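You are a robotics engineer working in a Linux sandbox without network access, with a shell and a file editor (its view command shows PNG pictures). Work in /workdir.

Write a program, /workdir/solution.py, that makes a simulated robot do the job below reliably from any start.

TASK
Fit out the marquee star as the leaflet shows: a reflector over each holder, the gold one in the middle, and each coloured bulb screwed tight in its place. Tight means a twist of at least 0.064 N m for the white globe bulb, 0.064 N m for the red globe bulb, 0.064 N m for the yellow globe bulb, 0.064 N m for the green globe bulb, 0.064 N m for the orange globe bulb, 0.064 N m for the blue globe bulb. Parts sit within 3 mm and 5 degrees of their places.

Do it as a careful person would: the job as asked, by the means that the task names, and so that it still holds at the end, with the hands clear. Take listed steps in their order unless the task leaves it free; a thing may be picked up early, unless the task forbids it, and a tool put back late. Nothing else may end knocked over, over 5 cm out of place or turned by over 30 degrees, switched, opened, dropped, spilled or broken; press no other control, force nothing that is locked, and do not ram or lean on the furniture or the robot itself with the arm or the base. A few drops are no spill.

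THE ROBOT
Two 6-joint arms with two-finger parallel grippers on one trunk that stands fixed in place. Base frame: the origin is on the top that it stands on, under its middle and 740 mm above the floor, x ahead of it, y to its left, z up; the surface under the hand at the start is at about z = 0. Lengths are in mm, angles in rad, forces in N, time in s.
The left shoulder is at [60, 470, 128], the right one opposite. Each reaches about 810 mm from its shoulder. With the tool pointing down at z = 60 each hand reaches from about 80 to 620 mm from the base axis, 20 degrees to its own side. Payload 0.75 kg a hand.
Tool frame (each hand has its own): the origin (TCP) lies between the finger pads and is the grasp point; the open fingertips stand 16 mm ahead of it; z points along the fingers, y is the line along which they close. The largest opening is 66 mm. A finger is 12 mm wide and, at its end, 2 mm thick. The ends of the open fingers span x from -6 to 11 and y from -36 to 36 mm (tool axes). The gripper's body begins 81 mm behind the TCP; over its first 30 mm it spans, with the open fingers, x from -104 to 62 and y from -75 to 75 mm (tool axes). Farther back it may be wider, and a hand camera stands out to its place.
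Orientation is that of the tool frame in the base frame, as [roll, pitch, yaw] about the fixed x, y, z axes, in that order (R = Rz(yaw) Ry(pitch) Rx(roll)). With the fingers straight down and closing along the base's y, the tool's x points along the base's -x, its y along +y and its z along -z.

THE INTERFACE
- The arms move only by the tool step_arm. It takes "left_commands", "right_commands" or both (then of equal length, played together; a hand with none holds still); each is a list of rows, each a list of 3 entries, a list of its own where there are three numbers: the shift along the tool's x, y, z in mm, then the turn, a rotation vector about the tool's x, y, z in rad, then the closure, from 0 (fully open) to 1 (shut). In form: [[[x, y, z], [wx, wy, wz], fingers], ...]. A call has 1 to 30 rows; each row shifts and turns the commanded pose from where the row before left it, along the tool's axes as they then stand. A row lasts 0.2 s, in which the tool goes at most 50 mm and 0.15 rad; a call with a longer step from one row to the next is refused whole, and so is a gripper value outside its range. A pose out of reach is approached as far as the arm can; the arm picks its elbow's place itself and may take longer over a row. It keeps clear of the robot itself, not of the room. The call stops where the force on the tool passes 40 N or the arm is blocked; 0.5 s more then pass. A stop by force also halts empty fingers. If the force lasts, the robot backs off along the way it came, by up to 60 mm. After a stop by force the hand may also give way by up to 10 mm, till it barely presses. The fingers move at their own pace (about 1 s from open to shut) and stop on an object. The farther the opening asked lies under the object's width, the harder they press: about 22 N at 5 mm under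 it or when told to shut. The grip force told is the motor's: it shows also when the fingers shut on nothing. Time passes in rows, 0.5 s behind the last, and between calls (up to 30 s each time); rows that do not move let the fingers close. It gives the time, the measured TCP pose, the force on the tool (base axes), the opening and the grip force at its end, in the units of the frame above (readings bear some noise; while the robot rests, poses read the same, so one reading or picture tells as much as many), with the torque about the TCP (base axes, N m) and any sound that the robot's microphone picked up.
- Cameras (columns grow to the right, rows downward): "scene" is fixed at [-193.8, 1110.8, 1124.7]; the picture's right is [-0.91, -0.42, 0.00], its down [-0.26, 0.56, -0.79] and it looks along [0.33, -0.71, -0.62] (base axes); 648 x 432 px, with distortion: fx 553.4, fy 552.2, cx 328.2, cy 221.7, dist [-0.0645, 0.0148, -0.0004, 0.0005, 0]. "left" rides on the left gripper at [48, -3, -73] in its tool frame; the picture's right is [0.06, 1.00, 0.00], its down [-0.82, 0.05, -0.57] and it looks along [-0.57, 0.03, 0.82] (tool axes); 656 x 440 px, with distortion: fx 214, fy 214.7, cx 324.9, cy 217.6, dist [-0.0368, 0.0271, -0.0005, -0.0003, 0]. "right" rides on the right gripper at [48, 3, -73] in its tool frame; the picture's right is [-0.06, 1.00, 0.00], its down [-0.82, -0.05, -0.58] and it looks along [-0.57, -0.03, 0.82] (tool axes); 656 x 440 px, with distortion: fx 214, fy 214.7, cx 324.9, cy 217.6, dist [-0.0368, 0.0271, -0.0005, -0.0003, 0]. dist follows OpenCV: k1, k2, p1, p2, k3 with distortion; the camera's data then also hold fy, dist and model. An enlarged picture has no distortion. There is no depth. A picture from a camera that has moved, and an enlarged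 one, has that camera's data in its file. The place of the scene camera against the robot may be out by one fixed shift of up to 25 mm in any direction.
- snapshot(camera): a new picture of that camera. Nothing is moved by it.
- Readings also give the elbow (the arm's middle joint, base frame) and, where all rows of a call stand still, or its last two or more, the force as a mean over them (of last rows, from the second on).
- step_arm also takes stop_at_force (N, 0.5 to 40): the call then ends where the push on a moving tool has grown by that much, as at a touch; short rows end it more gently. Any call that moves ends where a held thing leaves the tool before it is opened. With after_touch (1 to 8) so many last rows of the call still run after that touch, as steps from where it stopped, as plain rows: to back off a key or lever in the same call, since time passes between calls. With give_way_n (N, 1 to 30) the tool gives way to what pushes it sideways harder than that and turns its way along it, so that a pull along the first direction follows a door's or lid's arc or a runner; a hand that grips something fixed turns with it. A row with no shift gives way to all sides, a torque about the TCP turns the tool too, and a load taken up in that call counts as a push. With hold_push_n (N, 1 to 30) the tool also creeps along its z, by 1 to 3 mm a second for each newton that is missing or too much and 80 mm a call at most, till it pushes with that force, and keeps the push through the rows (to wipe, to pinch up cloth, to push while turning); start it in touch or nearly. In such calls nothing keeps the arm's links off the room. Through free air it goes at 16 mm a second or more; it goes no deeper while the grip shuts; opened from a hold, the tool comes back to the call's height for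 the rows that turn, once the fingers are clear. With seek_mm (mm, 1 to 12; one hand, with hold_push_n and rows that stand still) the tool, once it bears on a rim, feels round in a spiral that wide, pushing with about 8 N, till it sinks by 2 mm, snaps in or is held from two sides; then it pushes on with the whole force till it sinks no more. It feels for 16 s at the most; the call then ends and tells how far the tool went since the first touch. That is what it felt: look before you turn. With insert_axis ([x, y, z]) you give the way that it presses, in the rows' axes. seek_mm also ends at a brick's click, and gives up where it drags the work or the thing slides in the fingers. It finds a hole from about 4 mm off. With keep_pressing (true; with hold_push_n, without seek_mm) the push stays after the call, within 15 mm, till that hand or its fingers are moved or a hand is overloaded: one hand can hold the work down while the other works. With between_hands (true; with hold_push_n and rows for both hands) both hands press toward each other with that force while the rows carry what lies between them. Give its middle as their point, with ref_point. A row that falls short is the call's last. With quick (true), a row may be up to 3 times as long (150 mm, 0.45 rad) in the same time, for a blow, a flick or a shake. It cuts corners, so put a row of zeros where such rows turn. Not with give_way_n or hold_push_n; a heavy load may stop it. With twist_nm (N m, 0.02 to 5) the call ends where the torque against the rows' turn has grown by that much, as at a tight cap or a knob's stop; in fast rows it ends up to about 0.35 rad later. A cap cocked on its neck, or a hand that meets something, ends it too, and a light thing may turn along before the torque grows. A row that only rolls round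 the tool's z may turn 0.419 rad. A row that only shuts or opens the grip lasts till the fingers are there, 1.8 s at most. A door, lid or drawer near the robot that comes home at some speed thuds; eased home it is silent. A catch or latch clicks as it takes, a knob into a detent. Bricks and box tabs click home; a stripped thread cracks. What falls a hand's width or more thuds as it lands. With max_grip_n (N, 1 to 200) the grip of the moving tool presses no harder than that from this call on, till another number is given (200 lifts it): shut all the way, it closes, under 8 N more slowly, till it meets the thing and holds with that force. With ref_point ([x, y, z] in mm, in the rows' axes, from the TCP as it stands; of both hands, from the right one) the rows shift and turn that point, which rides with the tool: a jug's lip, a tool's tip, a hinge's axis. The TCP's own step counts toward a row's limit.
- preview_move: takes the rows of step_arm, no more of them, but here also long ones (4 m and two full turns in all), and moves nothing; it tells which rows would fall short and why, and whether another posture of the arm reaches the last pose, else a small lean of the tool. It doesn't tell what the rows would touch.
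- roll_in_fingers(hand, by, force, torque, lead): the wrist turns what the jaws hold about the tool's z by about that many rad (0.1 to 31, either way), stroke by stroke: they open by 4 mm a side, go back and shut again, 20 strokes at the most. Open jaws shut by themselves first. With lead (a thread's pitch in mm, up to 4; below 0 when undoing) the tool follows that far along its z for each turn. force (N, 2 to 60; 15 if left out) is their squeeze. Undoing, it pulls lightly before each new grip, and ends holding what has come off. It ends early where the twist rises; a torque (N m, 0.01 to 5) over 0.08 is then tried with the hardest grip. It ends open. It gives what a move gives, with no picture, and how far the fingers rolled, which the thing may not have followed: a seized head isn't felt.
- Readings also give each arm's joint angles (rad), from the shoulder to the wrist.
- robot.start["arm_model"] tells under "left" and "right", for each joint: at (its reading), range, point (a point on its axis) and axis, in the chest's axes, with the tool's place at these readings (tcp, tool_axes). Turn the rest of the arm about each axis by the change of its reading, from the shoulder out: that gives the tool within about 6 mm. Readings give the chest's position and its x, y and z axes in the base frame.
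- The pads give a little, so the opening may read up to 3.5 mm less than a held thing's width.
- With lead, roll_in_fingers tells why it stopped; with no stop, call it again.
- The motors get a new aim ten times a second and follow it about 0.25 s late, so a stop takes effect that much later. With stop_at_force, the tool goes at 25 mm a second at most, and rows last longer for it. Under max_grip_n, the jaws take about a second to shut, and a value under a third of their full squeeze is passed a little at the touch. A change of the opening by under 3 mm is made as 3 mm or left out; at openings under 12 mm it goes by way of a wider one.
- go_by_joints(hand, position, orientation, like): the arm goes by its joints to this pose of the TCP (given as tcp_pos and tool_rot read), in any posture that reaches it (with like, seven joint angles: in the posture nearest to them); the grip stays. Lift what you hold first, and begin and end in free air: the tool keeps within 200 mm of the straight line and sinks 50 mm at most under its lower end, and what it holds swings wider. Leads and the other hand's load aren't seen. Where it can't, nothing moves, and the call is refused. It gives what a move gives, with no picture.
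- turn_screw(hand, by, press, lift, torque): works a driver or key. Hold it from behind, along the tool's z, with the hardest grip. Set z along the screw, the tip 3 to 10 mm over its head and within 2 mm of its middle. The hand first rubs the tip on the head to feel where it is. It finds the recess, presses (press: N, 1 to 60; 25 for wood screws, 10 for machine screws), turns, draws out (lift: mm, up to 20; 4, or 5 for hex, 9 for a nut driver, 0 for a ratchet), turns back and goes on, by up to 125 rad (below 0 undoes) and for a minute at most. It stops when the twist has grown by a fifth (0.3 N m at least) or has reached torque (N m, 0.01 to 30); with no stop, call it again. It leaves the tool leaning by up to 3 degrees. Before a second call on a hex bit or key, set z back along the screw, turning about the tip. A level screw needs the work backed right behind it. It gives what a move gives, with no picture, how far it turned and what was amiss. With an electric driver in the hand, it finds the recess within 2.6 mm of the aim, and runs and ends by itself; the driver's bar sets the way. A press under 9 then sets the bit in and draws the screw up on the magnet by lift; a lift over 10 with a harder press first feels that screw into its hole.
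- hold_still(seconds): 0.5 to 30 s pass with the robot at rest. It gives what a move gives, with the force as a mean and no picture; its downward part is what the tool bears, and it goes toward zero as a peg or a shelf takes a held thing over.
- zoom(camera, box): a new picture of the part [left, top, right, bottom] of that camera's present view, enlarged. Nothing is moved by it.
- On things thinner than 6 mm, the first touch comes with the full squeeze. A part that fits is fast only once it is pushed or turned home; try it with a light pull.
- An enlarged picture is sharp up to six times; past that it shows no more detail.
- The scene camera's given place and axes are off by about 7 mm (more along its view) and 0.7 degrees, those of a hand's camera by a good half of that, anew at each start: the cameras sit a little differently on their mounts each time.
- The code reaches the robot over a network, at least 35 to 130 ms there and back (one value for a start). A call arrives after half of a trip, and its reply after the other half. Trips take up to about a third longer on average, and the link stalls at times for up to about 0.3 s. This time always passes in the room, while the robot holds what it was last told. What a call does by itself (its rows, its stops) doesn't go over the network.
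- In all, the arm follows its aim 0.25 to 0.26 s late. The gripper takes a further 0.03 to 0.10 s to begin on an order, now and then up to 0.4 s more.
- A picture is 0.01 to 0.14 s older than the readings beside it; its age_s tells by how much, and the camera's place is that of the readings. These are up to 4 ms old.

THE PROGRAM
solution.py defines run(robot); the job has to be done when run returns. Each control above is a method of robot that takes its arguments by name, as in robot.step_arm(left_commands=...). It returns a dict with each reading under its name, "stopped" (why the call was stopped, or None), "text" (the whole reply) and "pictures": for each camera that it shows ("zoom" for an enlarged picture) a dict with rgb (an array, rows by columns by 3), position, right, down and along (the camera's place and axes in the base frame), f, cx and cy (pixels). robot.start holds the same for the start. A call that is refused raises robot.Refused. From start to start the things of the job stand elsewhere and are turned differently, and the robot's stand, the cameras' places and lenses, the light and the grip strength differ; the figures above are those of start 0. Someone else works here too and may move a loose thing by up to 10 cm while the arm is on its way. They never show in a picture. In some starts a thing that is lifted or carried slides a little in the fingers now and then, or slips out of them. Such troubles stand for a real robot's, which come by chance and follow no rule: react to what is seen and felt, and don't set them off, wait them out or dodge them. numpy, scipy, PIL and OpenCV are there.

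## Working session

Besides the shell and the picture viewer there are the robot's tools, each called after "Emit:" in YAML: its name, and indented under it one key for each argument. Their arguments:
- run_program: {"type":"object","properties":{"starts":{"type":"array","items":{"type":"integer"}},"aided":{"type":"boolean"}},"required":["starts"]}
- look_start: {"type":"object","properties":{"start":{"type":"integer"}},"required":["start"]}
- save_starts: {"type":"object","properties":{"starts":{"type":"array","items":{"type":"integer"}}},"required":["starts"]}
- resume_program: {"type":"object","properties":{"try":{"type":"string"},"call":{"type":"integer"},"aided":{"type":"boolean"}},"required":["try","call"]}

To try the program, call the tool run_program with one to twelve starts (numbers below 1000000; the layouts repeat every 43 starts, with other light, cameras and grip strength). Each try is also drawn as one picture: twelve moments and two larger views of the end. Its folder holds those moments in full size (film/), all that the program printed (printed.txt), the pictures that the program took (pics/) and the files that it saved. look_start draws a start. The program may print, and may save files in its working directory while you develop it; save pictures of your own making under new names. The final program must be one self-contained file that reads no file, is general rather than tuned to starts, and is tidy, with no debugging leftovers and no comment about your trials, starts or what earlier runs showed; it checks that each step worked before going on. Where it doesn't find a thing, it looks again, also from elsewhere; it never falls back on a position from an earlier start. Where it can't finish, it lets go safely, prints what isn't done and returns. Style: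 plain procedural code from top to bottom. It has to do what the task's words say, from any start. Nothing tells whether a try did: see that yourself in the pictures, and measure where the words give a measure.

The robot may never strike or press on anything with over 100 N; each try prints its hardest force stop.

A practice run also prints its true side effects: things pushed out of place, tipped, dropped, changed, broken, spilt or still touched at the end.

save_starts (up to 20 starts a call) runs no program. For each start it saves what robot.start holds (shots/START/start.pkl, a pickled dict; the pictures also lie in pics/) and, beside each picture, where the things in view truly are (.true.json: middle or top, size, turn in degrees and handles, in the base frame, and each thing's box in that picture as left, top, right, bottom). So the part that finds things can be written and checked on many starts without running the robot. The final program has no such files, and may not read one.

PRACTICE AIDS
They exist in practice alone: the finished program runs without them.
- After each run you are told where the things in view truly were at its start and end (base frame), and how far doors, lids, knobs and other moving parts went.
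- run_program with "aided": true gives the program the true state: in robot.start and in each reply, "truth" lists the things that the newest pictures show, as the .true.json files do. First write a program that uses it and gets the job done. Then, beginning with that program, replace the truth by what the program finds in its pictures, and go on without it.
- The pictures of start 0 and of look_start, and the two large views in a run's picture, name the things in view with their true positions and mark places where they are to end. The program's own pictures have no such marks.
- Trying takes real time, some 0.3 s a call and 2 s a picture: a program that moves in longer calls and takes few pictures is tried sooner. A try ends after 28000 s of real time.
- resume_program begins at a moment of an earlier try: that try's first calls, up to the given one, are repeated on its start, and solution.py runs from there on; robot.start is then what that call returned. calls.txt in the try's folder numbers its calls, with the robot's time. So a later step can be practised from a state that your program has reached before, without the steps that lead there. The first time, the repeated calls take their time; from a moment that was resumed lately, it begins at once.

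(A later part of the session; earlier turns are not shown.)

```bash
cd /workdir && cat src/c_things.py src/d_paths.py
```

```text
# ---------------------------------------------------------------- bulbs and reflectors

# A bulb's origin is the middle of its globe, and its cap points along -z.
GLOBE, COLLAR_END, CAP_END = 19.8, 23.9, 35.8
# The collar and the cap, each as the radii and depths of the circles that bound it.
COLLAR, CAP = np.array([[9.0, 18.5], [9.0, COLLAR_END]]), np.array([[5.85, 24.5], [5.85, 33.0], [4.0, CAP_END]])
# A reflector's origin is the middle of its rim, and its bowl opens along +z.
RIM_OUTER, RIM_INNER, BOWL_DEPTH = 25.0, 22.5, 17.0
# Radius and depth of the rim's two edges, the foot of the inner wall, the hole and the foot of the outer wall.
BOWL_CIRCLES = [(RIM_OUTER, 0), (RIM_INNER, 0), (RIM_INNER, 7.25), (10.5, 13.0), (RIM_OUTER, 9.3)]

BALL = np.concatenate([CIRCLE * np.cos(a) + Z * np.sin(a) for a in np.linspace(-1.4, 1.4, 8)])


def body_of(thing):
    """Convex clouds of points that cover a thing with a little to spare, in its own frame."""
    if thing['kind'] == 'bulb':
        return BALL * (GLOBE + 2.5), np.vstack([CIRCLE * 11 - Z * 20, CIRCLE * 8 - Z * (CAP_END + 1)])
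    return (np.vstack([CIRCLE * (RIM_OUTER + 2) + Z * 2, CIRCLE * (RIM_OUTER + 2) - Z * BOWL_DEPTH]),)


def limbs(centres, eye, radius=GLOBE, count=48):
    """The outlines of balls as the eye sees them."""
    distance, toward = norm(eye - centres)[:, None, None], unit(eye - centres)[:, None]
    across = unit(np.cross([0.6, 0.8, 0], toward))
    ring = heading(np.linspace(0, 2 * np.pi, count))
    ring = ring[:, :1] * across + ring[:, 1:2] * np.cross(toward, across)
    return centres[:, None] + radius * (ring * np.sqrt(np.abs(1 - (radius / distance) ** 2)) + toward * radius / distance)


def behind_globe(points, eye):
    sight = points - eye
    return norm(eye + sight * np.clip(-(sight @ eye) / (sight ** 2).sum(-1), 0, 1)[..., None]) < GLOBE + 0.4


def behind_collar(points, eye):
    crossing = points + (eye - points) * (-COLLAR_END - points[..., 2:]) / np.maximum(eye[2] - points[..., 2:], 1e-3)
    return (points[..., 2] < -COLLAR_END - 0.1) & (norm(crossing[..., :2]) < COLLAR[0, 0] + 0.3)


def stem_outline(eye):
    """The outline of a bulb's collar and cap for an eye in the bulb's frame; NaN where the bulb hides it."""
    facing, curves = np.arctan2(eye[1], eye[0]), []
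    for circles in (COLLAR, CAP):
        (radius, top), (_, bottom) = circles[:2]
        half = np.arccos(radius / max(np.hypot(eye[0], eye[1]), radius))
        left, right = radius * heading(facing + np.array([-half, half]))
        curves += list(lines(np.array([left - Z * top, right - Z * bottom]),
                             np.array([left - Z * bottom, right - Z * top]), 15))
        side, round_end = heading(facing + np.pi / 2), np.linspace(-1.25, 1.25, 15)[:, None]
        outwards = np.sin(round_end) * side + np.cos(round_end) * unit(np.cross(side, eye + Z * bottom))
        farthest = circles[(norm(outwards[:, :2])[:, None] * circles[:, 0] - outwards[:, 2:] * circles[:, 1]).argmax(1)]
        curves.append(unit(outwards * [1, 1, 0]) * farthest[:, :1] - Z * farthest[:, 1:])
    curves = np.array(curves)
    curves[behind_globe(curves, eye) | behind_collar(curves, eye)] = np.nan
    return curves


def bowl_outline(eye):
    """The circles that a reflector shows to an eye in its frame; NaN where its own wall hides them."""
    ring = heading(np.arctan2(eye[1], eye[0]) + np.linspace(0, 2 * np.pi, 36))
    curves = np.array([ring * radius - Z * depth for radius, depth in BOWL_CIRCLES])
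    at_rim = norm(curves + (eye - curves) * (-curves[..., 2:] / np.maximum(eye[2] - curves[..., 2:], 1)))
    curves[2:4][at_rim[2:4] > RIM_INNER - 0.7] = np.nan
    curves[4][at_rim[4] < RIM_OUTER + 0.7] = np.nan
    return curves


def outline(kind, pose, picture):
    """The edges that a thing at this pose shows in a picture, as entries for fit_edges."""
    camera = inverse(pose) @ picture['pose']
    eye = camera[:3, 3]
    curves = [limbs(np.zeros((1, 3)), eye), stem_outline(eye)] if kind == 'bulb' else [bowl_outline(eye)]
    return [(picture, any_edge, project(picture, points, camera)) for points in curves]


def fit_thing(kind, pose, pictures, shift, tilt, reaches):
    """Refines a pose that is known to within shift (mm) and tilt (rad); also gives the counts of edge points.

    The pose is that in the last picture; in each of the others it may be a little shifted."""
    def moved(x):
        return frame(x[:3]) @ pose @ frame(rotvec=np.r_[x[3:5], 0])

    def model(x):
        shifts = np.r_[x[5:], 0, 0, 0].reshape(-1, 3)
        return [entry for picture, by in zip(pictures, shifts) for entry in outline(kind, frame(by) @ moved(x), picture)]

    spread = np.r_[np.broadcast_to(shift, 3), tilt, tilt, np.full(3 * len(pictures) - 3, 2.0)]
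    x, _, counts = fit_edges(model, np.zeros(len(spread)), np.diag(spread ** 2), reaches)
    return moved(x), counts.reshape(len(pictures), -1, 2).sum(0)


def slopes_of(image):
    """Which way the edges of an image run, as doubled angles; and their energy."""
    dx, dy = cv2.Sobel(image, -1, 1, 0) / 8, cv2.Sobel(image, -1, 0, 1) / 8
    return np.dstack([(dx * dx - dy * dy).sum(2), 2 * (dx * dy).sum(2)]), (dx * dx + dy * dy).sum(2)


def grain(image, seen, blur):
    """The directions of an image's edges, spread out, weak and strong edges counting nearly alike."""
    doubled, energy = slopes_of(image)
    return cv2.GaussianBlur(np.float32(doubled * (seen / (energy + 25))[..., None]), (0, 0), blur)


def fine_grain(picture):
    """The directions of a picture's edges, kept sharp, down to faint ones."""
    doubled, energy = (cv2.GaussianBlur(part, (0, 0), 0.5 * picture['zoom']) for part in slopes_of(picture['rgb']))
    return doubled / (energy[..., None] + 10)


def alignment(directions, pixels):
    """For each point of curves, how well the curve runs along an edge there."""
    x, y = np.moveaxis(curve_normals(pixels), -1, 0)
    local = sample(directions, pixels)
    return local[..., 0] * (x * x - y * y) + local[..., 1] * 2 * x * y


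def evidence(picture, pixels):
    """How well curves (..., curve, point, 2) run along the edges of a picture."""
    if 'grain' not in picture:
        picture['grain'] = grain(picture['rgb'], clear_view(picture), 1.3 * picture['zoom'])
    return np.nansum(alignment(picture['grain'], pixels), (-1, -2))


# Heights and tilts (degrees) at which a reflector comes to rest against something.
LEANS_ON_BOARD, LEANS_ON_STAR = ((22.5, 25), (23, 32), (23, 41), (33, 27), (36, 45)), ((56, 12), (59, 27), (63, 16), (63, 40))


def search_reflector(pictures, near, span=14):
    """The pose of a reflector that lies flat or leans near a point, and the share of its edges that were found."""
    spots = np.mgrid[-span:span + 1:2, -span:span + 1:2, :1].reshape(3, -1).T
    floors, leans = ((FACE_Z, HOLDER_Z), LEANS_ON_STAR) if near[2] > 45 else ((0, MAT_Z), LEANS_ON_BOARD)
    lies = [(floor + BOWL_DEPTH, 0, 0) for floor in floors]
    lies += [(height, tilt * DEG, way * DEG) for height, tilt in leans for way in range(0, 360, 24)]
    rated = []
    for height, tilt, way in lies:
        pose = frame([near[0], near[1], height], heading(way) * tilt)
        score = 0
        for picture in pictures:
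            curves = carry(pose, bowl_outline(carry(inverse(pose), picture['pose'][:3, 3]))[:, ::2])
            score = score + evidence(picture, project(picture, curves + spots[:, None, None]))
        rated.append((score.max(), frame(spots[score.argmax()]) @ pose))
    rated.sort(key=lambda entry: -entry[0])
    fits = [fit_thing('reflector', pose, pictures, 3, 0.15, (4, 2.5, 1.5, 1, 1)) for _, pose in rated[:5]]
    pose, counts = max(fits, key=lambda fit: fit[1][0, 0])
    return pose, counts[0, 0] / max(counts[0, 1], 60)


# Per bulb colour: the range of hue (degrees) and of saturation.
TINTS = {'white': (-180, 180, 0.0, 0.36), 'red': (-20, 11, 0.65, 1), 'orange': (13, 30, 0.79, 1),
         'yellow': (35, 65, 0.74, 1), 'green': (85, 175, 0.3, 1), 'blue': (-165, -110, 0.42, 1)}


def has_tint(rgb, colour):
    hsv = cv2.cvtColor(np.float32(rgb).reshape(-1, 1, 3), cv2.COLOR_RGB2HSV).reshape(rgb.shape)
    hue = (hsv[..., 0] + 180) % 360 - 180
    low, high, least, most = TINTS[colour]
    return ((hue > low) & (hue < high) & (hsv[..., 1] >= least) & (hsv[..., 1] <= most)
            & (hsv[..., 2] > (105 if colour == 'white' else 45)))


def tint_at(picture, colour, pixels):
    if colour not in picture:
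        picture[colour] = np.float32(has_tint(picture['rgb'], colour))
    return sample(picture[colour], pixels)


def tinted_share(picture, colour, centres, scales):
    """For each centre: the share of rings, scaled from a globe's outline, with that colour; and the share in view."""
    rings = [limbs(centres, picture['pose'][:3, 3], GLOBE * scale, int(16 * scale) + 1)[:, 1:] for scale in scales]
    pixels = project(picture, np.concatenate(rings, 1))
    seen = in_view(picture, pixels)
    return (tint_at(picture, colour, pixels) * seen).sum(1) / np.maximum(seen.sum(1), 1), seen.mean(1)


def globe_likeness(picture, colour, centres):
    """For each centre: the share of a globe's disc with that colour, less the share of a ring round it."""
    inside, seen = tinted_share(picture, colour, centres, (0.35, 0.8))
    return np.where(seen > 0.5, inside - tinted_share(picture, colour, centres, (1.25,))[0], np.nan)


def spots_round(centre, span, step):
    return np.mgrid[-span:span + 0.1:step, -span:span + 0.1:step, :1].reshape(3, -1).T + centre


def sharp_edges(picture, plane, span):
    """The sights to sharp edges that run round a plane's origin at about a globe's radius, and their weights."""
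    radii = np.arange(max(GLOBE - span, 5), GLOBE + span, 0.1)
    points = carry(plane, heading(np.arange(72) * 5 * DEG)[:, None] * radii[:, None])
    pixels = project(picture, points)
    dx, dy = (sample(cv2.Sobel(np.sqrt(picture['rgb']), -1, *order) / 8, pixels) for order in ((1, 0), (0, 1)))
    outwards = unit(np.gradient(pixels, axis=1))
    slope = np.nan_to_num(norm(dx * outwards[..., :1] + dy * outwards[..., 1:]) * in_view(picture, pixels))
    sharpness = slope - 0.7 * ndimage.uniform_filter1d(slope, 25, axis=1)
    peaks = (slope == ndimage.maximum_filter1d(slope, 7, axis=1)) & (sharpness > 0.04)
    peaks &= sharpness >= np.sort(sharpness * peaks, 1)[:, -5:-4]
    return unit(points[peaks] - picture['pose'][:3, 3]), np.tanh(4 * sharpness[peaks])


def fit_globe(picture, colour, near, span, depth):
    """The centre of a globe near a point, and the share of its outline that was found.

    Any three sights give a cone; the globe fills the one that most of the other sights lie on."""
    eye = picture['pose'][:3, 3]
    plane = frame(near) @ swing(Z, eye - near)
    sights, weights = sharp_edges(picture, plane, span)
    if len(sights) < 10:
        return near, 0
    a, b, c = sights[np.random.default_rng(0).choice(len(sights), (3, 20000), p=weights / weights.sum())]
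    axes = unit(np.cross(b - a, c - a))
    cosines = (axes * a).sum(1)
    distances = GLOBE * np.sign(cosines) / np.sqrt(np.maximum(1 - cosines ** 2, 1e-6))
    spots = carry(inverse(plane), eye + axes * distances[:, None])
    close = (norm(spots[:, :2]) < span) & (np.abs(spots[:, 2]) < depth)
    if not close.any():
        return near, 0
    gaps = (sights @ axes[close].T - cosines[close]) * distances[close] ** 2 / GLOBE
    support = weights @ np.exp(-(gaps / 0.22) ** 2)
    best = np.argsort(-support)[:200]
    spots = spots[close][best]
    start = spots[(support[best] + 8 * np.nan_to_num(globe_likeness(picture, colour, carry(plane, spots)))).argmax()]
    x, _, counts = fit_edges(lambda x: [(picture, any_edge, project(picture, limbs(carry(plane, x[None]), eye)))],
                             start, np.diag([1, 1, 4]) ** 2, (1.2, 1))
    return carry(plane, x), counts[0, 0] / max(counts[0, 1], 24)


def find_globe(picture, colour, near, depth=20):
    """The centre of a globe that is at or close to a point of an enlarged picture; None if it is not there."""
    centre, share = fit_globe(picture, colour, near, 14, depth)
    tinted = tinted_share(picture, colour, centre[None], (0.35, 0.8))[0]
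    return centre if share > 0.45 and tinted > 0.15 else None


def search_globe(pictures, colour, near, span=32):
    """The centre of a globe of that colour near a point, from a picture and its enlargement; None if there is none."""
    centres = spots_round(near, span, 2)
    likeness = np.nan_to_num(globe_likeness(pictures[0], colour, centres))
    rough = fit_globe(pictures[1], colour, centres[likeness > likeness.max() - 0.04].mean(0), 16, 45)[0]
    return find_globe(pictures[1], colour, rough, 30)


def stem_scores(picture, centre, colour, axes):
    """For each axis, about how many mm of the outline of a bulb's collar and bare cap show in a picture."""
    eye = picture['pose'][:3, 3]
    sight, distance = frame(centre) @ swing(Z, eye - centre), norm(eye - centre)
    x, y, z = (axes @ sight[:3, :3]).T
    angles, which = np.unique(np.round(np.arctan2(np.hypot(x, y), z) / DEG) * DEG, return_inverse=True)
    curves = np.array([carry(turn(Y, angle), stem_outline(carry(turn(Y, -angle), Z * distance))) for angle in angles])[which]
    turned = (curves[..., 0] + 1j * curves[..., 1]) * np.exp(1j * np.arctan2(y, x))[:, None, None]
    pixels = project(picture, carry(sight, np.stack([turned.real, turned.imag, curves[..., 2]], -1)))
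    scale = picture['f'][0] / distance
    fit = alignment(fine_grain(picture), pixels) - 0.12
    fit[:, 3:] -= 1.3 * tint_at(picture, colour, pixels - 0.8 * scale * curve_normals(pixels))[:, 3:] * (colour != 'white')
    return np.nansum(fit * in_view(picture, pixels) * norm(np.gradient(pixels, axis=-2)), (1, 2)) / scale


def search_axis(pictures, centres, colour, axes, doubts=0):
    """The pose of a bulb, with one of these axes, whose globe each picture shows at its centre; and the stem's score."""
    scores = sum(stem_scores(picture, centre, colour, axes) for picture, centre in zip(pictures, centres))
    best = (scores - doubts).argmax()
    pose = frame(centres[-1]) @ swing(Z, axes[best])
    return fit_thing('bulb', pose, pictures[-1:], 0.5, 0.02, (1.5, 1))[0], scores[best]


def axes_between(least, most, spacing=1.5 * DEG):
    """Directions whose tilt from upright lies between two angles."""
    return np.vstack([heading(np.linspace(0, 2 * np.pi, int(2 * np.pi * np.sin(tilt) / spacing) + 1, endpoint=False))
                      * np.sin(tilt) + Z * np.cos(tilt) for tilt in np.arange(least, most, spacing)])


# ---------------------------------------------------------------- keeping clear

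def box_points(low, high, spacing=16):
    axes = [np.linspace(a, b, int((b - a) / spacing) + 2) for a, b in zip(low, high)]
    points = np.stack(np.meshgrid(*axes), -1).reshape(-1, 3)
    return points[((points == low) | (points == high)).sum(1) >= 2]


# The gripper in the tool frame: its rail, its camera and the box opposite; and one finger, with y from its pad.
GRIPPER_BODY = np.vstack([box_points([-25, -75, -111], [25, 75, -72]), box_points([25, -12, -110], [62, 12, -68]),
                          box_points([-104, -25, -135], [-25, 25, -81])])
FINGER_BODY = np.array([[-2, 0, 16], [9, 0, 17], [-2, 3, 16], [9, 3, 16], [-8, 2, 2], [12, 2, 2], [-5, 9, 2], [11, 9, 2],
                        [-12, 3, -11], [17, 3, -11], [-8, 15, -11], [14, 15, -11], [-21, 5, -35], [25, 5, -35],
                        [-12, 26, -35], [15, 26, -35], [-22, 36, -58], [22, 36, -58]], float)


def arm_balls(hand, q):
    """Centres and radii of balls that cover the forearm and the wrist."""
    _, elbow, wrist, tool = links(hand, q)
    centres = [np.linspace(elbow[:3, 3], wrist[:3, 3], 6), np.linspace(wrist[:3, 3], carry(tool, -Z * 125), 3)]
    return np.vstack(centres), 40.0


def gripper_points(width):
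    finger = FINGER_BODY + Y * width / 2
    return np.vstack([GRIPPER_BODY, finger, finger * [1, -1, 1]])


def box_distance(points, middle, half):
    outside = np.abs(points - middle) - half
    return norm(np.maximum(outside, 0)) + np.minimum(outside.max(-1), 0)


def upright_distance(sideways, above):
    return np.hypot(np.maximum(sideways, 0), np.maximum(above, 0)) + np.minimum(np.maximum(sideways, above), 0)


def star_distance(points):
    """Sideways distance from the star's body, for points in its frame."""
    angle = np.abs((np.arctan2(points[..., 1], points[..., 0]) + 36 * DEG) % (72 * DEG) - 36 * DEG)
    folded = heading(angle) * norm(points[..., :2])[..., None] - STAR_CORNERS[0]
    side = STAR_CORNERS[1] - STAR_CORNERS[0]
    beside = folded - side * np.clip(folded @ side / (side @ side), 0, 1)[..., None]
    return norm(beside) * np.sign(beside @ np.cross(side, Z)) - 5


def thing_distance(thing, points):
    """How far points are from a part; the hand comes from above, so the room under a globe counts as solid."""
    local = carry(inverse(thing['pose']), points)
    radius, height = norm(local[..., :2]), local[..., 2]
    if thing['kind'] == 'bulb':
        from_globe = norm(np.maximum(points - thing['pose'][:3, 3], [-np.inf, -np.inf, 0])) - GLOBE
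        return np.minimum(from_globe, upright_distance(radius - 8, np.abs(height + 25) - 10.5))
    return upright_distance(radius - RIM_OUTER, np.abs(height + BOWL_DEPTH / 2) - BOWL_DEPTH / 2)


def scene_distance(points, ignore=()):
    """How far points are from the table and all on it; the leaflet and the room round the board count as solid."""
    on_board, on_star = carry(inverse(placed(BOARD)), points), carry(inverse(placed(STAR)), points)
    height, beside_star = points[..., 2], star_distance(on_star)
    distances = [height, box_distance(on_board, 0, MAT_HALF + [6, 6, MAT_Z]),
                 upright_distance(beside_star, height - FACE_Z),
                 upright_distance(np.abs(beside_star + 2.5) - 2.5, height - RIM_Z),
                 upright_distance(norm((on_star[..., None, :] - HOLDERS)[..., :2]).min(-1) - HOLDER_RADIUS,
                                  height - HOLDER_Z),
                 upright_distance(norm((on_star - HANGER)[..., :2]) - 18, height - 32),
                 upright_distance(np.abs(on_board[..., 1]) - 250, 0.94 * (175 - on_board[..., 0]) + 0.34 * height),
                 upright_distance(430 - on_board[..., 1], height - 95),
                 on_board[..., 1] + 600, norm(points[..., :2]) - 70]
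    distances += [upright_distance(norm((points - shoulder)[..., :2]) - radius, height - top)
                  for shoulder in SHOULDER.values() for radius, top in ((108, 25), (55, 170))]
    distances += [box_distance(on_board, rack, RACK_HALF + Z * RACK_Z) for rack in RACKS]
    distances += [thing_distance(thing, points) for thing in things if not any(thing is other for other in ignore)]
    return np.min(distances, 0)


def clearance(hand, q, width, ignore=(), load=None):
    """The least gap that the arm, and the load that it holds, leave at this posture; the fingertips need less."""
    tool = true_pose(hand, q)
    points = gripper_points(width)
    credit = np.interp(points[:, 2], [-35, 2, 16], [0, 4, 7])
    if load is not None:
        points = np.vstack([points] + [carry(load['grip'], cloud[::3]) for cloud in body_of(load)])
    points = carry(tool, points)
    centres, radius = arm_balls(hand, q)
    other = other_hand(hand)
    others = np.vstack([arm_balls(other, arms[other]['q'])[0], carry(true_pose(other), gripper_points(OPEN)[::4])])
    gaps = scene_distance(np.vstack([points, centres]), (*ignore, load))
    gaps[:len(credit)] += credit
    gaps[len(points):] -= radius
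    between = norm(np.vstack([points[::3], centres])[:, None] - others).min() - 2 * radius
    return min(gaps.min(), between)


def travel(robot, hand, pose, margin=15):
    """Goes to a pose through free air, over what is in the way."""
    arm = arms[hand]
    if arm['adrift']:
        anchor(robot, hand)
    start, goal = arm['q'], readings_for(hand, pose)

    def gap(q):
        return clearance(hand, q, arm['width'], load=arm['held'])

    needed = min(margin, gap(start) - 1, gap(goal) - 1)
    ways = []
    for rise in (0, 0.08, 0.16, 0.26, 0.38):
        lift = np.array([0, -rise, 0, 0, 0, 0])
        way = [start + lift, goal + lift, goal] if rise else [goal]
        least = min(gap(q) for a, b in zip([start] + way, way) for q in pieces(hand, a, b, 25))
        ways.append((least, way))
        if least >= needed:
            break
    drive(robot, hand, max(ways, key=lambda entry: entry[0])[1])
    if np.abs(goal - arm['q']).max() > 0.03:
        say('arrived off', (goal - arm['q']) * 1e3)  # DEV
        anchor(robot, hand)
        drive(robot, hand, [goal])


def choose_pose(hand, candidates, width, ignore=(), least=8, room=0.05):
    """Of (cost, pose) pairs, the cheapest that leaves the least gap and joint room; the pose is None if there is none."""
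    rated = []
    for cost, pose in candidates:
        q = readings_for(hand, pose)
        if joint_room(q) > room:
            rated.append((cost + 3 * max(0.4 - joint_room(q), 0) + 0.03 * np.abs(q - arms[hand]['q']).sum(), q, pose))
    best = (np.inf, None)
    for cost, q, pose in sorted(rated, key=lambda entry: entry[0]):
        if cost >= best[0]:
            break
        gap = clearance(hand, q, width, ignore)
        cost += 0.12 * max(max(least, 8) + 6 - gap, 0)
        if gap > least and cost < best[0]:
            best = (cost, pose)
    return best


def outward(hand, point):
    return np.arctan2(*(point - SHOULDER[hand])[1::-1])


def viewpoint(hand, point, distance, facing=None, dip=0.0):
    """A pose from which the camera, facing that way and dipped by so much, sees a point ahead of the fingers."""
    out = outward(hand, point)
    facing = out if facing is None else facing
    return choose_pose(hand, [
        (abs(lean) * 2 + abs(roll) + extra / 40,
         tool_pose(point, out, lean) @ frame(rotvec=Z * (out - facing + roll)) @ turn(Y, -dip) @ frame(-Z * (distance + extra)))
        for lean in np.array([0, 10, -10, 20, 30, 45]) * DEG for roll in (0, 0.6, -0.6, 1.2, -1.2)
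        for extra in (0, 30, 60)], OPEN, least=14)[1]


def look(robot, hand, point=None, radius=45):
    """Takes a picture, and an enlarged one of a point; corrects the estimate by them."""
    pictures = [snap(robot, hand)]
    held = arms[hand]['held']
    if held is not None:
        held['pose'] = true_pose(hand) @ held['grip']
    kl(pictures[0])  # DEV
    counts = locate(pictures[0])
    say('look', hand, pictures[0].get('call'), counts.ravel())  # DEV
    for thing in things:
        if thing['seat'] is not None:
            thing['pose'] = placed(STAR) @ thing['seat']
    if held is not None:
        held['pose'] = true_pose(hand) @ held['grip']
    if point is not None:
        pictures.append(enlarge(robot, pictures[0], point, radius))
    return pictures
```

```bash
cd /workdir && cat src/e_search.py src/f_handling.py
```

```text
# ---------------------------------------------------------------- looking round

SIDE = {'left': 1, 'right': -1}
# High places from which a hand looks across the table: x, y toward its own side, and its turn toward the other side.
LOOKOUTS = [(280, 230, 20), (340, 130, 55), (340, 50, 90), (260, 30, 60), (420, 60, 110), (300, -20, 75),
            (380, 200, 0), (220, 120, 40)]
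# Places of the board from above which all the parts show, and further ones for a part that has gone astray.
STATIONS = [(-175, 360), (0, 360), (175, 360), (-150, -300), (0, -300), (150, -300), (150, -510), (0, -510), (-150, -510)]
MORE_STATIONS = [(-190, 240), (-60, 240), (100, 260), (60, 110), (-80, 110), (-190, 60), (-190, -100), (-60, -90),
                 (70, -100), (90, -200), (-90, -200), (-200, -260), (-80, -410), (80, -410), (210, -400)]


def lookout(hand, x, y, turned):
    position = np.array([x, y * SIDE[hand], 225])
    yaw = outward(hand, position)
    return tool_pose(position, yaw, 8 * DEG) @ turn(Z, yaw + SIDE[hand] * turned * DEG)


def park(robot, hand):
    """Takes a hand up and to its own side."""
    travel(robot, hand, lookout(hand, 230, 330, 30))


def use(robot, hand):
    """Gets the other hand out of this one's way."""
    other = other_hand(hand)
    if SIDE[other] * true_pose(other)[1, 3] < 250 or true_pose(other)[2, 3] < 150:
        park(robot, other)


def get_bearings(robot):
    """Finds where each camera sits, and from the star how far each arm's readings are out."""
    for hand in HANDS:
        drive(robot, hand, [readings_for(hand, lookout(hand, 230, 330, 30))])
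    for hand in HANDS:
        pictures, mounted = [], False
        for place in LOOKOUTS:
            drive(robot, hand, [readings_for(hand, lookout(hand, *place))])
            pictures.append(snap(robot, hand))
            mounted = mounted or (len(pictures) >= 3 and calibrate_mount(hand, pictures))
            if mounted and catch_star(pictures[-1]) and (hand == 'right' or find_hanger(pictures[-1])):
                break
        else:
            raise RuntimeError('the star was not found')
        if hand == 'left':
            expect_board()
        for picture in pictures[::-1] + pictures:
            locate(picture)
        park(robot, hand)


def table_grid(cell, height):
    """Points of the table round the board."""
    x, y = np.mgrid[-300:300:cell, -600:520:cell]
    return carry(placed(BOARD), np.dstack([x, y, np.full(x.shape, height)]))


def steepness(picture, points):
    """A weight for how squarely from above a picture sees each point."""
    sight = picture['pose'][:3, 3] - points
    return (sight[..., 2] / norm(sight)) ** 4


def ring_places(pictures):
    """Places where edges run round in rings of a reflector's size, the clearest first."""
    cell = 1.5
    ground = table_grid(cell, 22.0)
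    ground[star_distance(carry(inverse(placed(STAR)), ground)) < 5, 2] = FACE_Z + BOWL_DEPTH
    rows, columns = np.mgrid[-18:19, -18:19] * cell
    radius, doubled = np.hypot(rows, columns), 2 * np.arctan2(rows, columns)
    ring = ((radius > 7) & (radius < 27)) / np.maximum(radius, 1)
    ring = np.float32(ring / ring.sum())
    total, weight = 0, 0.1
    for picture in pictures:
        pixels = project(picture, ground)
        seen = in_view(without_things(picture, things), pixels)
        edges = grain(sample(picture['rgb'], pixels), seen, 0.8)
        total += steepness(picture, ground) * (cv2.filter2D(edges[..., 0], -1, ring * np.cos(doubled))
                                               + cv2.filter2D(edges[..., 1], -1, ring * np.sin(doubled)))
        weight += steepness(picture, ground) * cv2.filter2D(np.float32(seen), -1, ring)
    score = total / weight
    peaks = (score == ndimage.maximum_filter(score, 21)) & (score > 0.15)
    return ground[peaks][np.argsort(-score[peaks])]


def spot_globe(pictures, colour):
    """The place that looks most like a globe of that colour in all pictures, and how much."""
    centres = np.vstack([table_grid(4.0, height).reshape(-1, 3) for height in (20.0, 31.0, 43.0, 55.0, 68.0, 81.0)])
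    pixels = [project(picture, centres) for picture in pictures]
    tinted = np.any([has_tint(sample(picture['rgb'], at), colour) & in_view(picture, at)
                     for picture, at in zip(pictures, pixels)], 0)
    centres = centres[tinted & (scene_distance(centres, things) > 12)]
    if not len(centres):
        return None, 0
    likeness = np.array([globe_likeness(picture, colour, centres) for picture in pictures])
    weights = np.array([steepness(picture, centres) for picture in pictures]) * np.isfinite(likeness)
    score = np.nansum(likeness * weights, 0) / (weights.sum(0) + 0.05)
    return centres[score.argmax()], score.max()


def best_views(pictures, point, count):
    """The pictures that show a place best."""
    return sorted(pictures, key=lambda p: -steepness(p, point) * in_view(p, project(p, point + CIRCLE * 25)).mean() ** 3
                  / norm(p['pose'][:3, 3] - point))[:count]


def metal_of(pictures, pose):
    """A gold reflector shows far less blue, against its red, than a silver one that mirrors the wood."""
    points = carry(pose, np.vstack([CIRCLE * 23.7, CIRCLE * 20 - Z * 8.5, CIRCLE * 16 - Z * 10.5]))
    colours = []
    for picture in pictures:
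        pixels = project(picture, points)
        colours += list(sample(picture['rgb'], pixels)[in_view(picture, pixels)])
    red, _, blue = np.transpose(colours) + 3
    return 'gold' if np.percentile(blue / red, 10) < 0.34 else 'silver'


def parts(kind, colour=None):
    return [thing for thing in things if thing['kind'] == kind and colour in (None, thing['colour'])]


def forget(thing):
    things[:] = [other for other in things if other is not thing]


def take_stock(pictures):
    """Adds the loose parts that the pictures show."""
    for colour in COLOURS:
        if not parts('bulb', colour):
            centre, likeness = spot_globe(pictures, colour)
            say('spotted', colour, centre, '%.2f' % likeness)  # DEV
            if likeness > 0.35:
                things.append({'kind': 'bulb', 'colour': colour, 'pose': frame(centre), 'seat': None})
    if len(parts('reflector')) == len(HOLDERS):
        return
    fits = [search_reflector(best_views(pictures, place, 2), place, 10) for place in ring_places(pictures)[:24]]
    for pose, share in sorted(fits, key=lambda fit: -fit[1]):
        apart = all(norm(thing['pose'][:3, 3] - pose[:3, 3]) > 20 for thing in things)
        if share > 0.48 and apart and len(parts('reflector')) < len(HOLDERS):
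            say('spotted reflector', pose[:3, 3], 'tilt %.0f share %.2f' % (tilt_of(pose) / DEG, share))  # DEV
            metal = metal_of(best_views(pictures, pose[:3, 3], 2), pose)
            things.append({'kind': 'reflector', 'colour': metal, 'pose': pose, 'seat': None})


def survey(robot, stations):
    """Looks straight down on these places of the board, each hand on its side, and takes stock of the loose parts."""
    pictures = []
    for hand in HANDS:
        use(robot, hand)
        for x, y in stations:
            if (y > 0) == (hand == 'left'):
                pose = viewpoint(hand, carry(placed(BOARD), [x, y, 20]), 170, -SIDE[hand] * np.pi / 2)
                if pose is not None:
                    travel(robot, hand, pose)
                    pictures += look(robot, hand)
    things[:] = [thing for thing in things if thing['seat'] is not None]
    take_stock(pictures)


def loose_parts(robot, kind, colour):
    """The loose parts of that kind and colour; if none is known, the table is searched."""
    for stations in ([], STATIONS, STATIONS + MORE_STATIONS):
        if stations:
            survey(robot, stations)
        found = [thing for thing in parts(kind, colour) if thing['seat'] is None]
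        if found:
            return found
    raise RuntimeError('no %s %s was found' % (colour, kind))


# ---------------------------------------------------------------- picking up and setting down

# Per kind of part: the openings to take it and to let it go with, the grip force, and the opening that it then shows.
OPENING = {'reflector': OPEN, 'bulb': 58.0}
RELEASE = {'reflector': 59.0, 'bulb': 52.0}
GRIP_FORCE = {'reflector': 10, 'bulb': 8}
HELD_WIDTH = {'reflector': 49.0, 'bulb': 37.8}
# Heights of the origins over a holder's top: of a seated reflector, and of a bulb set in and screwed home.
REFLECTOR_SEATED, BULB_SET_IN, BULB_HOME = 1.5, 32.8, 25.0
# Places of the board's frame at which a part may be laid down.
RESTING_PLACES = [(x, y, MAT_Z if abs(y) < MAT_HALF[1] else 0) for y in (-267, -440, -480, 200, 250, 300, -160)
                  for x in (0, -60, 60, -110, 110)]


def holder_pose(holder, height=0.0):
    return placed(STAR) @ frame(HOLDERS[holder] + Z * height)


def offset_from(holder, pose):
    """Where a pose's origin is against a holder's top."""
    return pose[:3, 3] - holder_pose(holder)[:3, 3]


def seat_height(thing):
    return REFLECTOR_SEATED if thing['kind'] == 'reflector' else BULB_SET_IN


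def nearest_hand(point):
    return min(HANDS, key=lambda hand: norm(point - SHOULDER[hand]))


def holding(hand, grip, pose, width, ignore, **margins):
    """The cost and pose of the tool that best holds a part, with this grip, at a pose; the part may spin."""
    tools = [pose @ turn(Z, spin) @ inverse(grip) for spin in np.arange(0, 360, 12) * DEG]
    leans = [np.pi - tilt_of(tool) for tool in tools]
    candidates = [(lean / 2, tool) for lean, tool in zip(leans, tools) if lean < 50 * DEG]
    return choose_pose(hand, candidates, width, ignore, **margins)


def plan_grasp(thing, grips, target=None, cramped=False):
    """The cost, hand, tool pose and opening for taking a part by one of the (cost, grip) pairs, on its way to a target."""
    kind, best = thing['kind'], (np.inf, None, None, None)
    width, least = (RELEASE[kind], 2) if cramped else (OPENING[kind], 6)
    for hand in HANDS:
        for cost, grip in grips:
            if cost >= best[0]:
                continue
            more, tool = holding(hand, grip, thing['pose'], width, [thing], least=least)
            if tool is not None and target is not None:
                more += holding(hand, grip, target, RELEASE[kind], [thing])[0]
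            if cost + more < best[0]:
                best = (cost + more, hand, tool, width)
    return best


def free_places(thing):
    """Points of the board or the table with nothing near, the nearest first."""
    places = carry(placed(BOARD), RESTING_PLACES)
    places = places[scene_distance(places + Z * 38, [thing]) > 34]
    return places[np.argsort(norm(places - thing['pose'][:3, 3]))]


def refit_reflector(picture, pose):
    """The pose of a reflector that is at this one, or tipped from it, in an enlarged picture; None if it is not there."""
    across = picture['pose'][:3, 0] @ pose[:3, :3]
    for tips in ([0], [-12, 12, -24, 24]):
        fits = [fit_thing('reflector', pose @ turn(across, tip * DEG), [picture], *search) for tip in tips
                for search in ((2, 0.06, (4, 2.5, 1.5, 1, 1)), (4, 0.2, (10, 6, 4, 2.5, 1.5, 1, 1)))]
        found, counts = max(fits, key=lambda fit: fit[1][0, 0])
        say('refit', picture['call'], counts.ravel())  # DEV
        if counts[0, 0] > 0.55 * max(counts[0, 1], 60):
            return found
    return None


def refit_bulb(picture, bulb):
    """The pose of a bulb that is about where it is believed to be; None if it is not there. Notes whether its stem shows."""
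    pose = bulb['pose']
    centre = find_globe(picture, bulb['colour'], pose[:3, 3])
    if centre is None:
        return None
    axes = axes_between(0, 55 * DEG)
    found, score = search_axis([picture], [centre], bulb['colour'], axes @ pose[:3, :3].T, 15 * np.arccos(axes[:, 2]))
    say('refit', picture['call'], 'score %.0f turned %.1f' % (score, angle_between(found[:3, 2], pose[:3, 2]) / DEG))  # DEV
    bulb['stem_shows'] = score > 11
    return found if bulb['stem_shows'] else frame(centre - pose[:3, 3]) @ pose


def refit(picture, thing):
    return refit_reflector(picture, thing['pose']) if thing['kind'] == 'reflector' else refit_bulb(picture, thing)


def grips_it(hand, kind):
    return abs(arms[hand]['width'] - HELD_WIDTH[kind]) < 2.5


def measure_held(robot, hand):
    """Finds how the part lies in the fingers."""
    thing = arms[hand]['held']
    require(grips_it(hand, thing['kind']), 'the part has slipped out')
    middle = carry(true_pose(hand) @ thing['grip'], -Z * 8)
    picture = look(robot, hand, middle, 32)[1]
    pose = refit(picture, thing)
    require(pose is not None, 'the part does not show in the fingers')
    thing.update(pose=pose, grip=inverse(true_pose(hand)) @ pose)
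    kp('held', [picture], thing['kind'], thing['colour'], pose); say('grip', thing['grip'][:3, 3], thing['grip'][:3, 2] / DEG, 'tilt %.1f' % (tilt_of(pose) / DEG))  # DEV


def hover(robot, hand, thing, tool, width):
    """Looks at a part from just above the tool pose that takes it; returns that pose corrected, or None if it needs planning anew."""
    require(arms[hand]['held'] is None, 'the hand is not free')
    use(robot, hand)
    if abs(arms[hand]['width'] - width) > 2:
        set_grip(robot, hand, width)
    travel(robot, hand, raised(tool, 42))
    before = thing['pose']
    pictures = look(robot, hand, before[:3, 3], 40)
    pose = refit(pictures[1], thing)
    if pose is None and thing['kind'] == 'reflector':
        pose = refit_reflector(pictures[1], search_reflector(pictures[:1], before[:3, 3], 24)[0])
    kp('hover', pictures[1:], thing['kind'], thing['colour'], pose)  # DEV
    if pose is None:
        forget(thing)
    require(pose is not None, 'the part is no longer where it was')
    thing['pose'], shift = pose, pose[:3, 3] - before[:3, 3]
    say('hover shift', shift, 'turn %.1f' % (angle_between(pose[:3, 2], before[:3, 2]) / DEG))  # DEV
    return frame(shift) @ tool if norm(shift) < 6 and angle_between(pose[:3, 2], before[:3, 2]) < 10 * DEG else None


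def pick_up(robot, thing, target, grips, other_grips):
    """Takes a part, by a grip that gets it to the target or else by one of the others, and lifts it; returns the hand."""
    kind = thing['kind']
    for _ in range(4):
        for wishes in ((grips, target), (other_grips, None), (other_grips, None, True)):
            _, hand, tool, width = plan_grasp(thing, *wishes)
            if hand is not None:
                break
        require(hand, 'the part cannot be got at')
        say('planned', hand, (inverse(tool) @ thing['pose'])[:3, 2] / DEG, 'lean %.0f' % (180 - tilt_of(tool) / DEG), width)  # DEV
        tool = hover(robot, hand, thing, tool, width)
        if tool is not None:
            break
    require(tool is not None, 'the part does not look the same twice')
    point = carry(inverse(tool), thing['pose'][:3, 3])
    slide(robot, hand, tool)
    settle(robot, hand, tool, point, 1.3)
    rep(hand, 'at part', tool, point)  # DEV
    thing.update(seat=None, grip=inverse(true_pose(hand)) @ thing['pose'])
    thing['grip'][1, 3] = 0
    arms[hand]['held'] = thing
    set_grip(robot, hand, 0, max_grip_n=GRIP_FORCE[kind])
    require(grips_it(hand, kind), 'the fingers did not close on the part')
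    slide(robot, hand, raised(true_pose(hand), 25))
    measure_held(robot, hand)
    return hand


def let_go(robot, hand):
    """Opens the fingers and lifts them clear."""
    arm = arms[hand]
    thing, arm['held'] = arm['held'], None
    thing['pose'] = true_pose(hand) @ thing['grip']
    set_grip(robot, hand, RELEASE[thing['kind']])
    slide(robot, hand, raised(true_pose(hand), 40))


def put_down(robot, hand, tool):
    """Sets the held part down with the tool at this pose."""
    require(tool is not None, 'there is no room to lay a part down')
    thing = arms[hand]['held']
    travel(robot, hand, raised(tool, 25))
    look(robot, hand)
    slide(robot, hand, raised(tool, 5))
    sink(robot, hand, raised(tool, -2), thing['grip'][:3, 3])
    rep(hand, 'put down', tool, thing['grip'][:3, 3])  # DEV
    let_go(robot, hand)


def carry_to(robot, hand, holder, depth):
    """Carries the held part to a little above a holder; tells whether its grip allows that."""
    thing = arms[hand]['held']
    tool = holding(hand, thing['grip'], holder_pose(holder, seat_height(thing)), RELEASE[thing['kind']], [thing],
                   least=4, room=-0.05)[1]
    if tool is None:
        return False
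    travel(robot, hand, raised(tool, depth - seat_height(thing) + 20))
    measure_held(robot, hand)
    return True


def tool_over(hand, holder, height):
    """The tool pose nearest to the present one that holds the part upright at this height over a holder."""
    grip = arms[hand]['held']['grip']
    pose = true_pose(hand) @ grip
    upright = swing(pose[:3, 2], Z) @ pose
    upright[:3, 3] = holder_pose(holder, height)[:3, 3]
    return upright @ inverse(grip)


def line_up(robot, hand, holder, depth):
    """Brings the held part's lower end, which lies depth under its origin, just over a holder's mouth."""
    thing = arms[hand]['held']
    for _ in range(10):
        goal, end = tool_over(hand, holder, depth), carry(thing['grip'], -Z * depth)
        error, aside = miss(hand, goal, end), norm(final_steps(hand, goal, end)[2])
        say('line up', error, 'aside %.2f' % aside)  # DEV
        q = readings_for(hand, goal)
        require(joint_room(q) > -0.1 and clearance(hand, q, arms[hand]['width'], [thing]) > 3, 'the grip no longer serves')
        if tilt_of(thing['pose']) > 2.5 * DEG or aside > 5 or not -12 < error[2] < -1:
            slide(robot, hand, raised(goal, 8))
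        elif aside > 0.95:
            steer(robot, hand, goal, end, 0.75)
        else:
            return
        measure_held(robot, hand)
    raise RuntimeError('the part could not be lined up with its holder')


def lift_again(robot, hand):
    slide(robot, hand, raised(true_pose(hand), 14))
    measure_held(robot, hand)


# ---------------------------------------------------------------- the reflectors

def reflector_grip(lean):
    """The fingers take a reflector by its outer wall, their tips 11 mm under its rim."""
    pad = np.array([3.5 + 3 * np.sin(lean), 0, 12])
    depth = 11.3 - 5 * np.cos(lean) - (5.5 - 3 * abs(np.sin(lean))) * abs(np.sin(lean))
    return inverse(tool_pose(-Z * depth, 0, lean) @ frame(-pad))


REFLECTOR_GRIPS = [(abs(lean - 10) / 100 + (abs(lean - 10) / 45) ** 3, reflector_grip(lean * DEG))
                   for lean in (10, 0, 20, -10, 28, 35, -20, 42, -30)]


def plan_laying_flat(hand, reflector):
    """The tool pose that lays the held reflector on a free place."""
    plans = [holding(hand, reflector['grip'], frame(place + Z * BOWL_DEPTH), RELEASE['reflector'], [reflector], least=3)
             for place in free_places(reflector)[:12]]
    return min([(cost + number / 10, tool) for number, (cost, tool) in enumerate(plans)] + [(np.inf, None)],
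               key=lambda plan: plan[0])[1]


def put_on(robot, hand, holder):
    """Lowers the held reflector over a holder; tells whether the holder has come through its hole."""
    thing = arms[hand]['held']
    line_up(robot, hand, holder, BOWL_DEPTH)
    end = carry(thing['grip'], -Z * BOWL_DEPTH)
    entry, goal = tool_over(hand, holder, BOWL_DEPTH - 3), tool_over(hand, holder, REFLECTOR_SEATED - 1)
    aim = aim_to_sink(hand)
    send(robot, hand, [aim + final_steps(hand, entry, end)[0], aim + sum(final_steps(hand, goal, end)[:2])])
    doubt_star(0.3)
    measure_held(robot, hand)
    offset = offset_from(holder, thing['pose'] @ frame(-Z * BOWL_DEPTH))
    rep(hand, 'put on', goal, end); say('offset', offset, 'tilt %.1f' % (tilt_of(thing['pose']) / DEG))  # DEV
    return offset[2] < -7 and norm(offset[:2]) < 3.5


def sits_on(picture, holder):
    """Whether an enlarged picture shows a reflector seated on a holder."""
    pose = refit_reflector(picture, holder_pose(holder, REFLECTOR_SEATED))
    if pose is None:
        return False
    offset = offset_from(holder, pose)
    say('seated', holder, offset, '%.1f' % (tilt_of(pose) / DEG))  # DEV
    return norm(offset[:2]) < 2.8 and offset[2] < REFLECTOR_SEATED + 2.8 and tilt_of(pose) < 4.5 * DEG


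def inspect_holder(robot, holder):
    """Looks down at a holder, from several sides if need be; tells whether a reflector sits on it."""
    hand = nearest_hand(holder_pose(holder)[:3, 3])
    use(robot, hand)
    for facing in (0, 1.2, -1.2):
        place = holder_pose(holder)[:3, 3]
        pose = viewpoint(hand, place, 75, outward(hand, place) + facing)
        if pose is not None:
            travel(robot, hand, pose)
            picture = look(robot, hand)[0]
            if sits_on(enlarge(robot, picture, holder_pose(holder)[:3, 3], 35), holder):
                return True
    return False


def note_seated(holder):
    seat = frame(HOLDERS[holder] + Z * REFLECTOR_SEATED)
    things.append({'kind': 'reflector', 'colour': METALS[holder], 'pose': placed(STAR) @ seat, 'seat': seat})


def reflector_on(holder):
    return next((thing for thing in things if is_seated(thing) and norm(thing['seat'][:3, 3] - HOLDERS[holder]) < 20), None)


def fit_reflector(robot, holder):
    loose = loose_parts(robot, 'reflector', METALS[holder])
    target = holder_pose(holder, REFLECTOR_SEATED)
    in_the_way = [thing for thing in loose if thing['pose'][2, 3] > RIM_Z]
    reflector = min(in_the_way or loose, key=lambda thing: min(plan_grasp(thing, REFLECTOR_GRIPS, target)[0],
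                                                               9 + plan_grasp(thing, REFLECTOR_GRIPS)[0]))
    hand = pick_up(robot, reflector, target, REFLECTOR_GRIPS, REFLECTOR_GRIPS)
    require(carry_to(robot, hand, holder, BOWL_DEPTH), 'the grip does not serve')
    for _ in range(3):
        if put_on(robot, hand, holder):
            break
        lift_again(robot, hand)
    else:
        raise RuntimeError('the reflector did not go over its holder')
    let_go(robot, hand)
    forget(reflector)
    picture = look(robot, hand, holder_pose(holder)[:3, 3], 35)[1]
    require(sits_on(picture, holder) or inspect_holder(robot, holder), 'the reflector is not seated')
    note_seated(holder)
```

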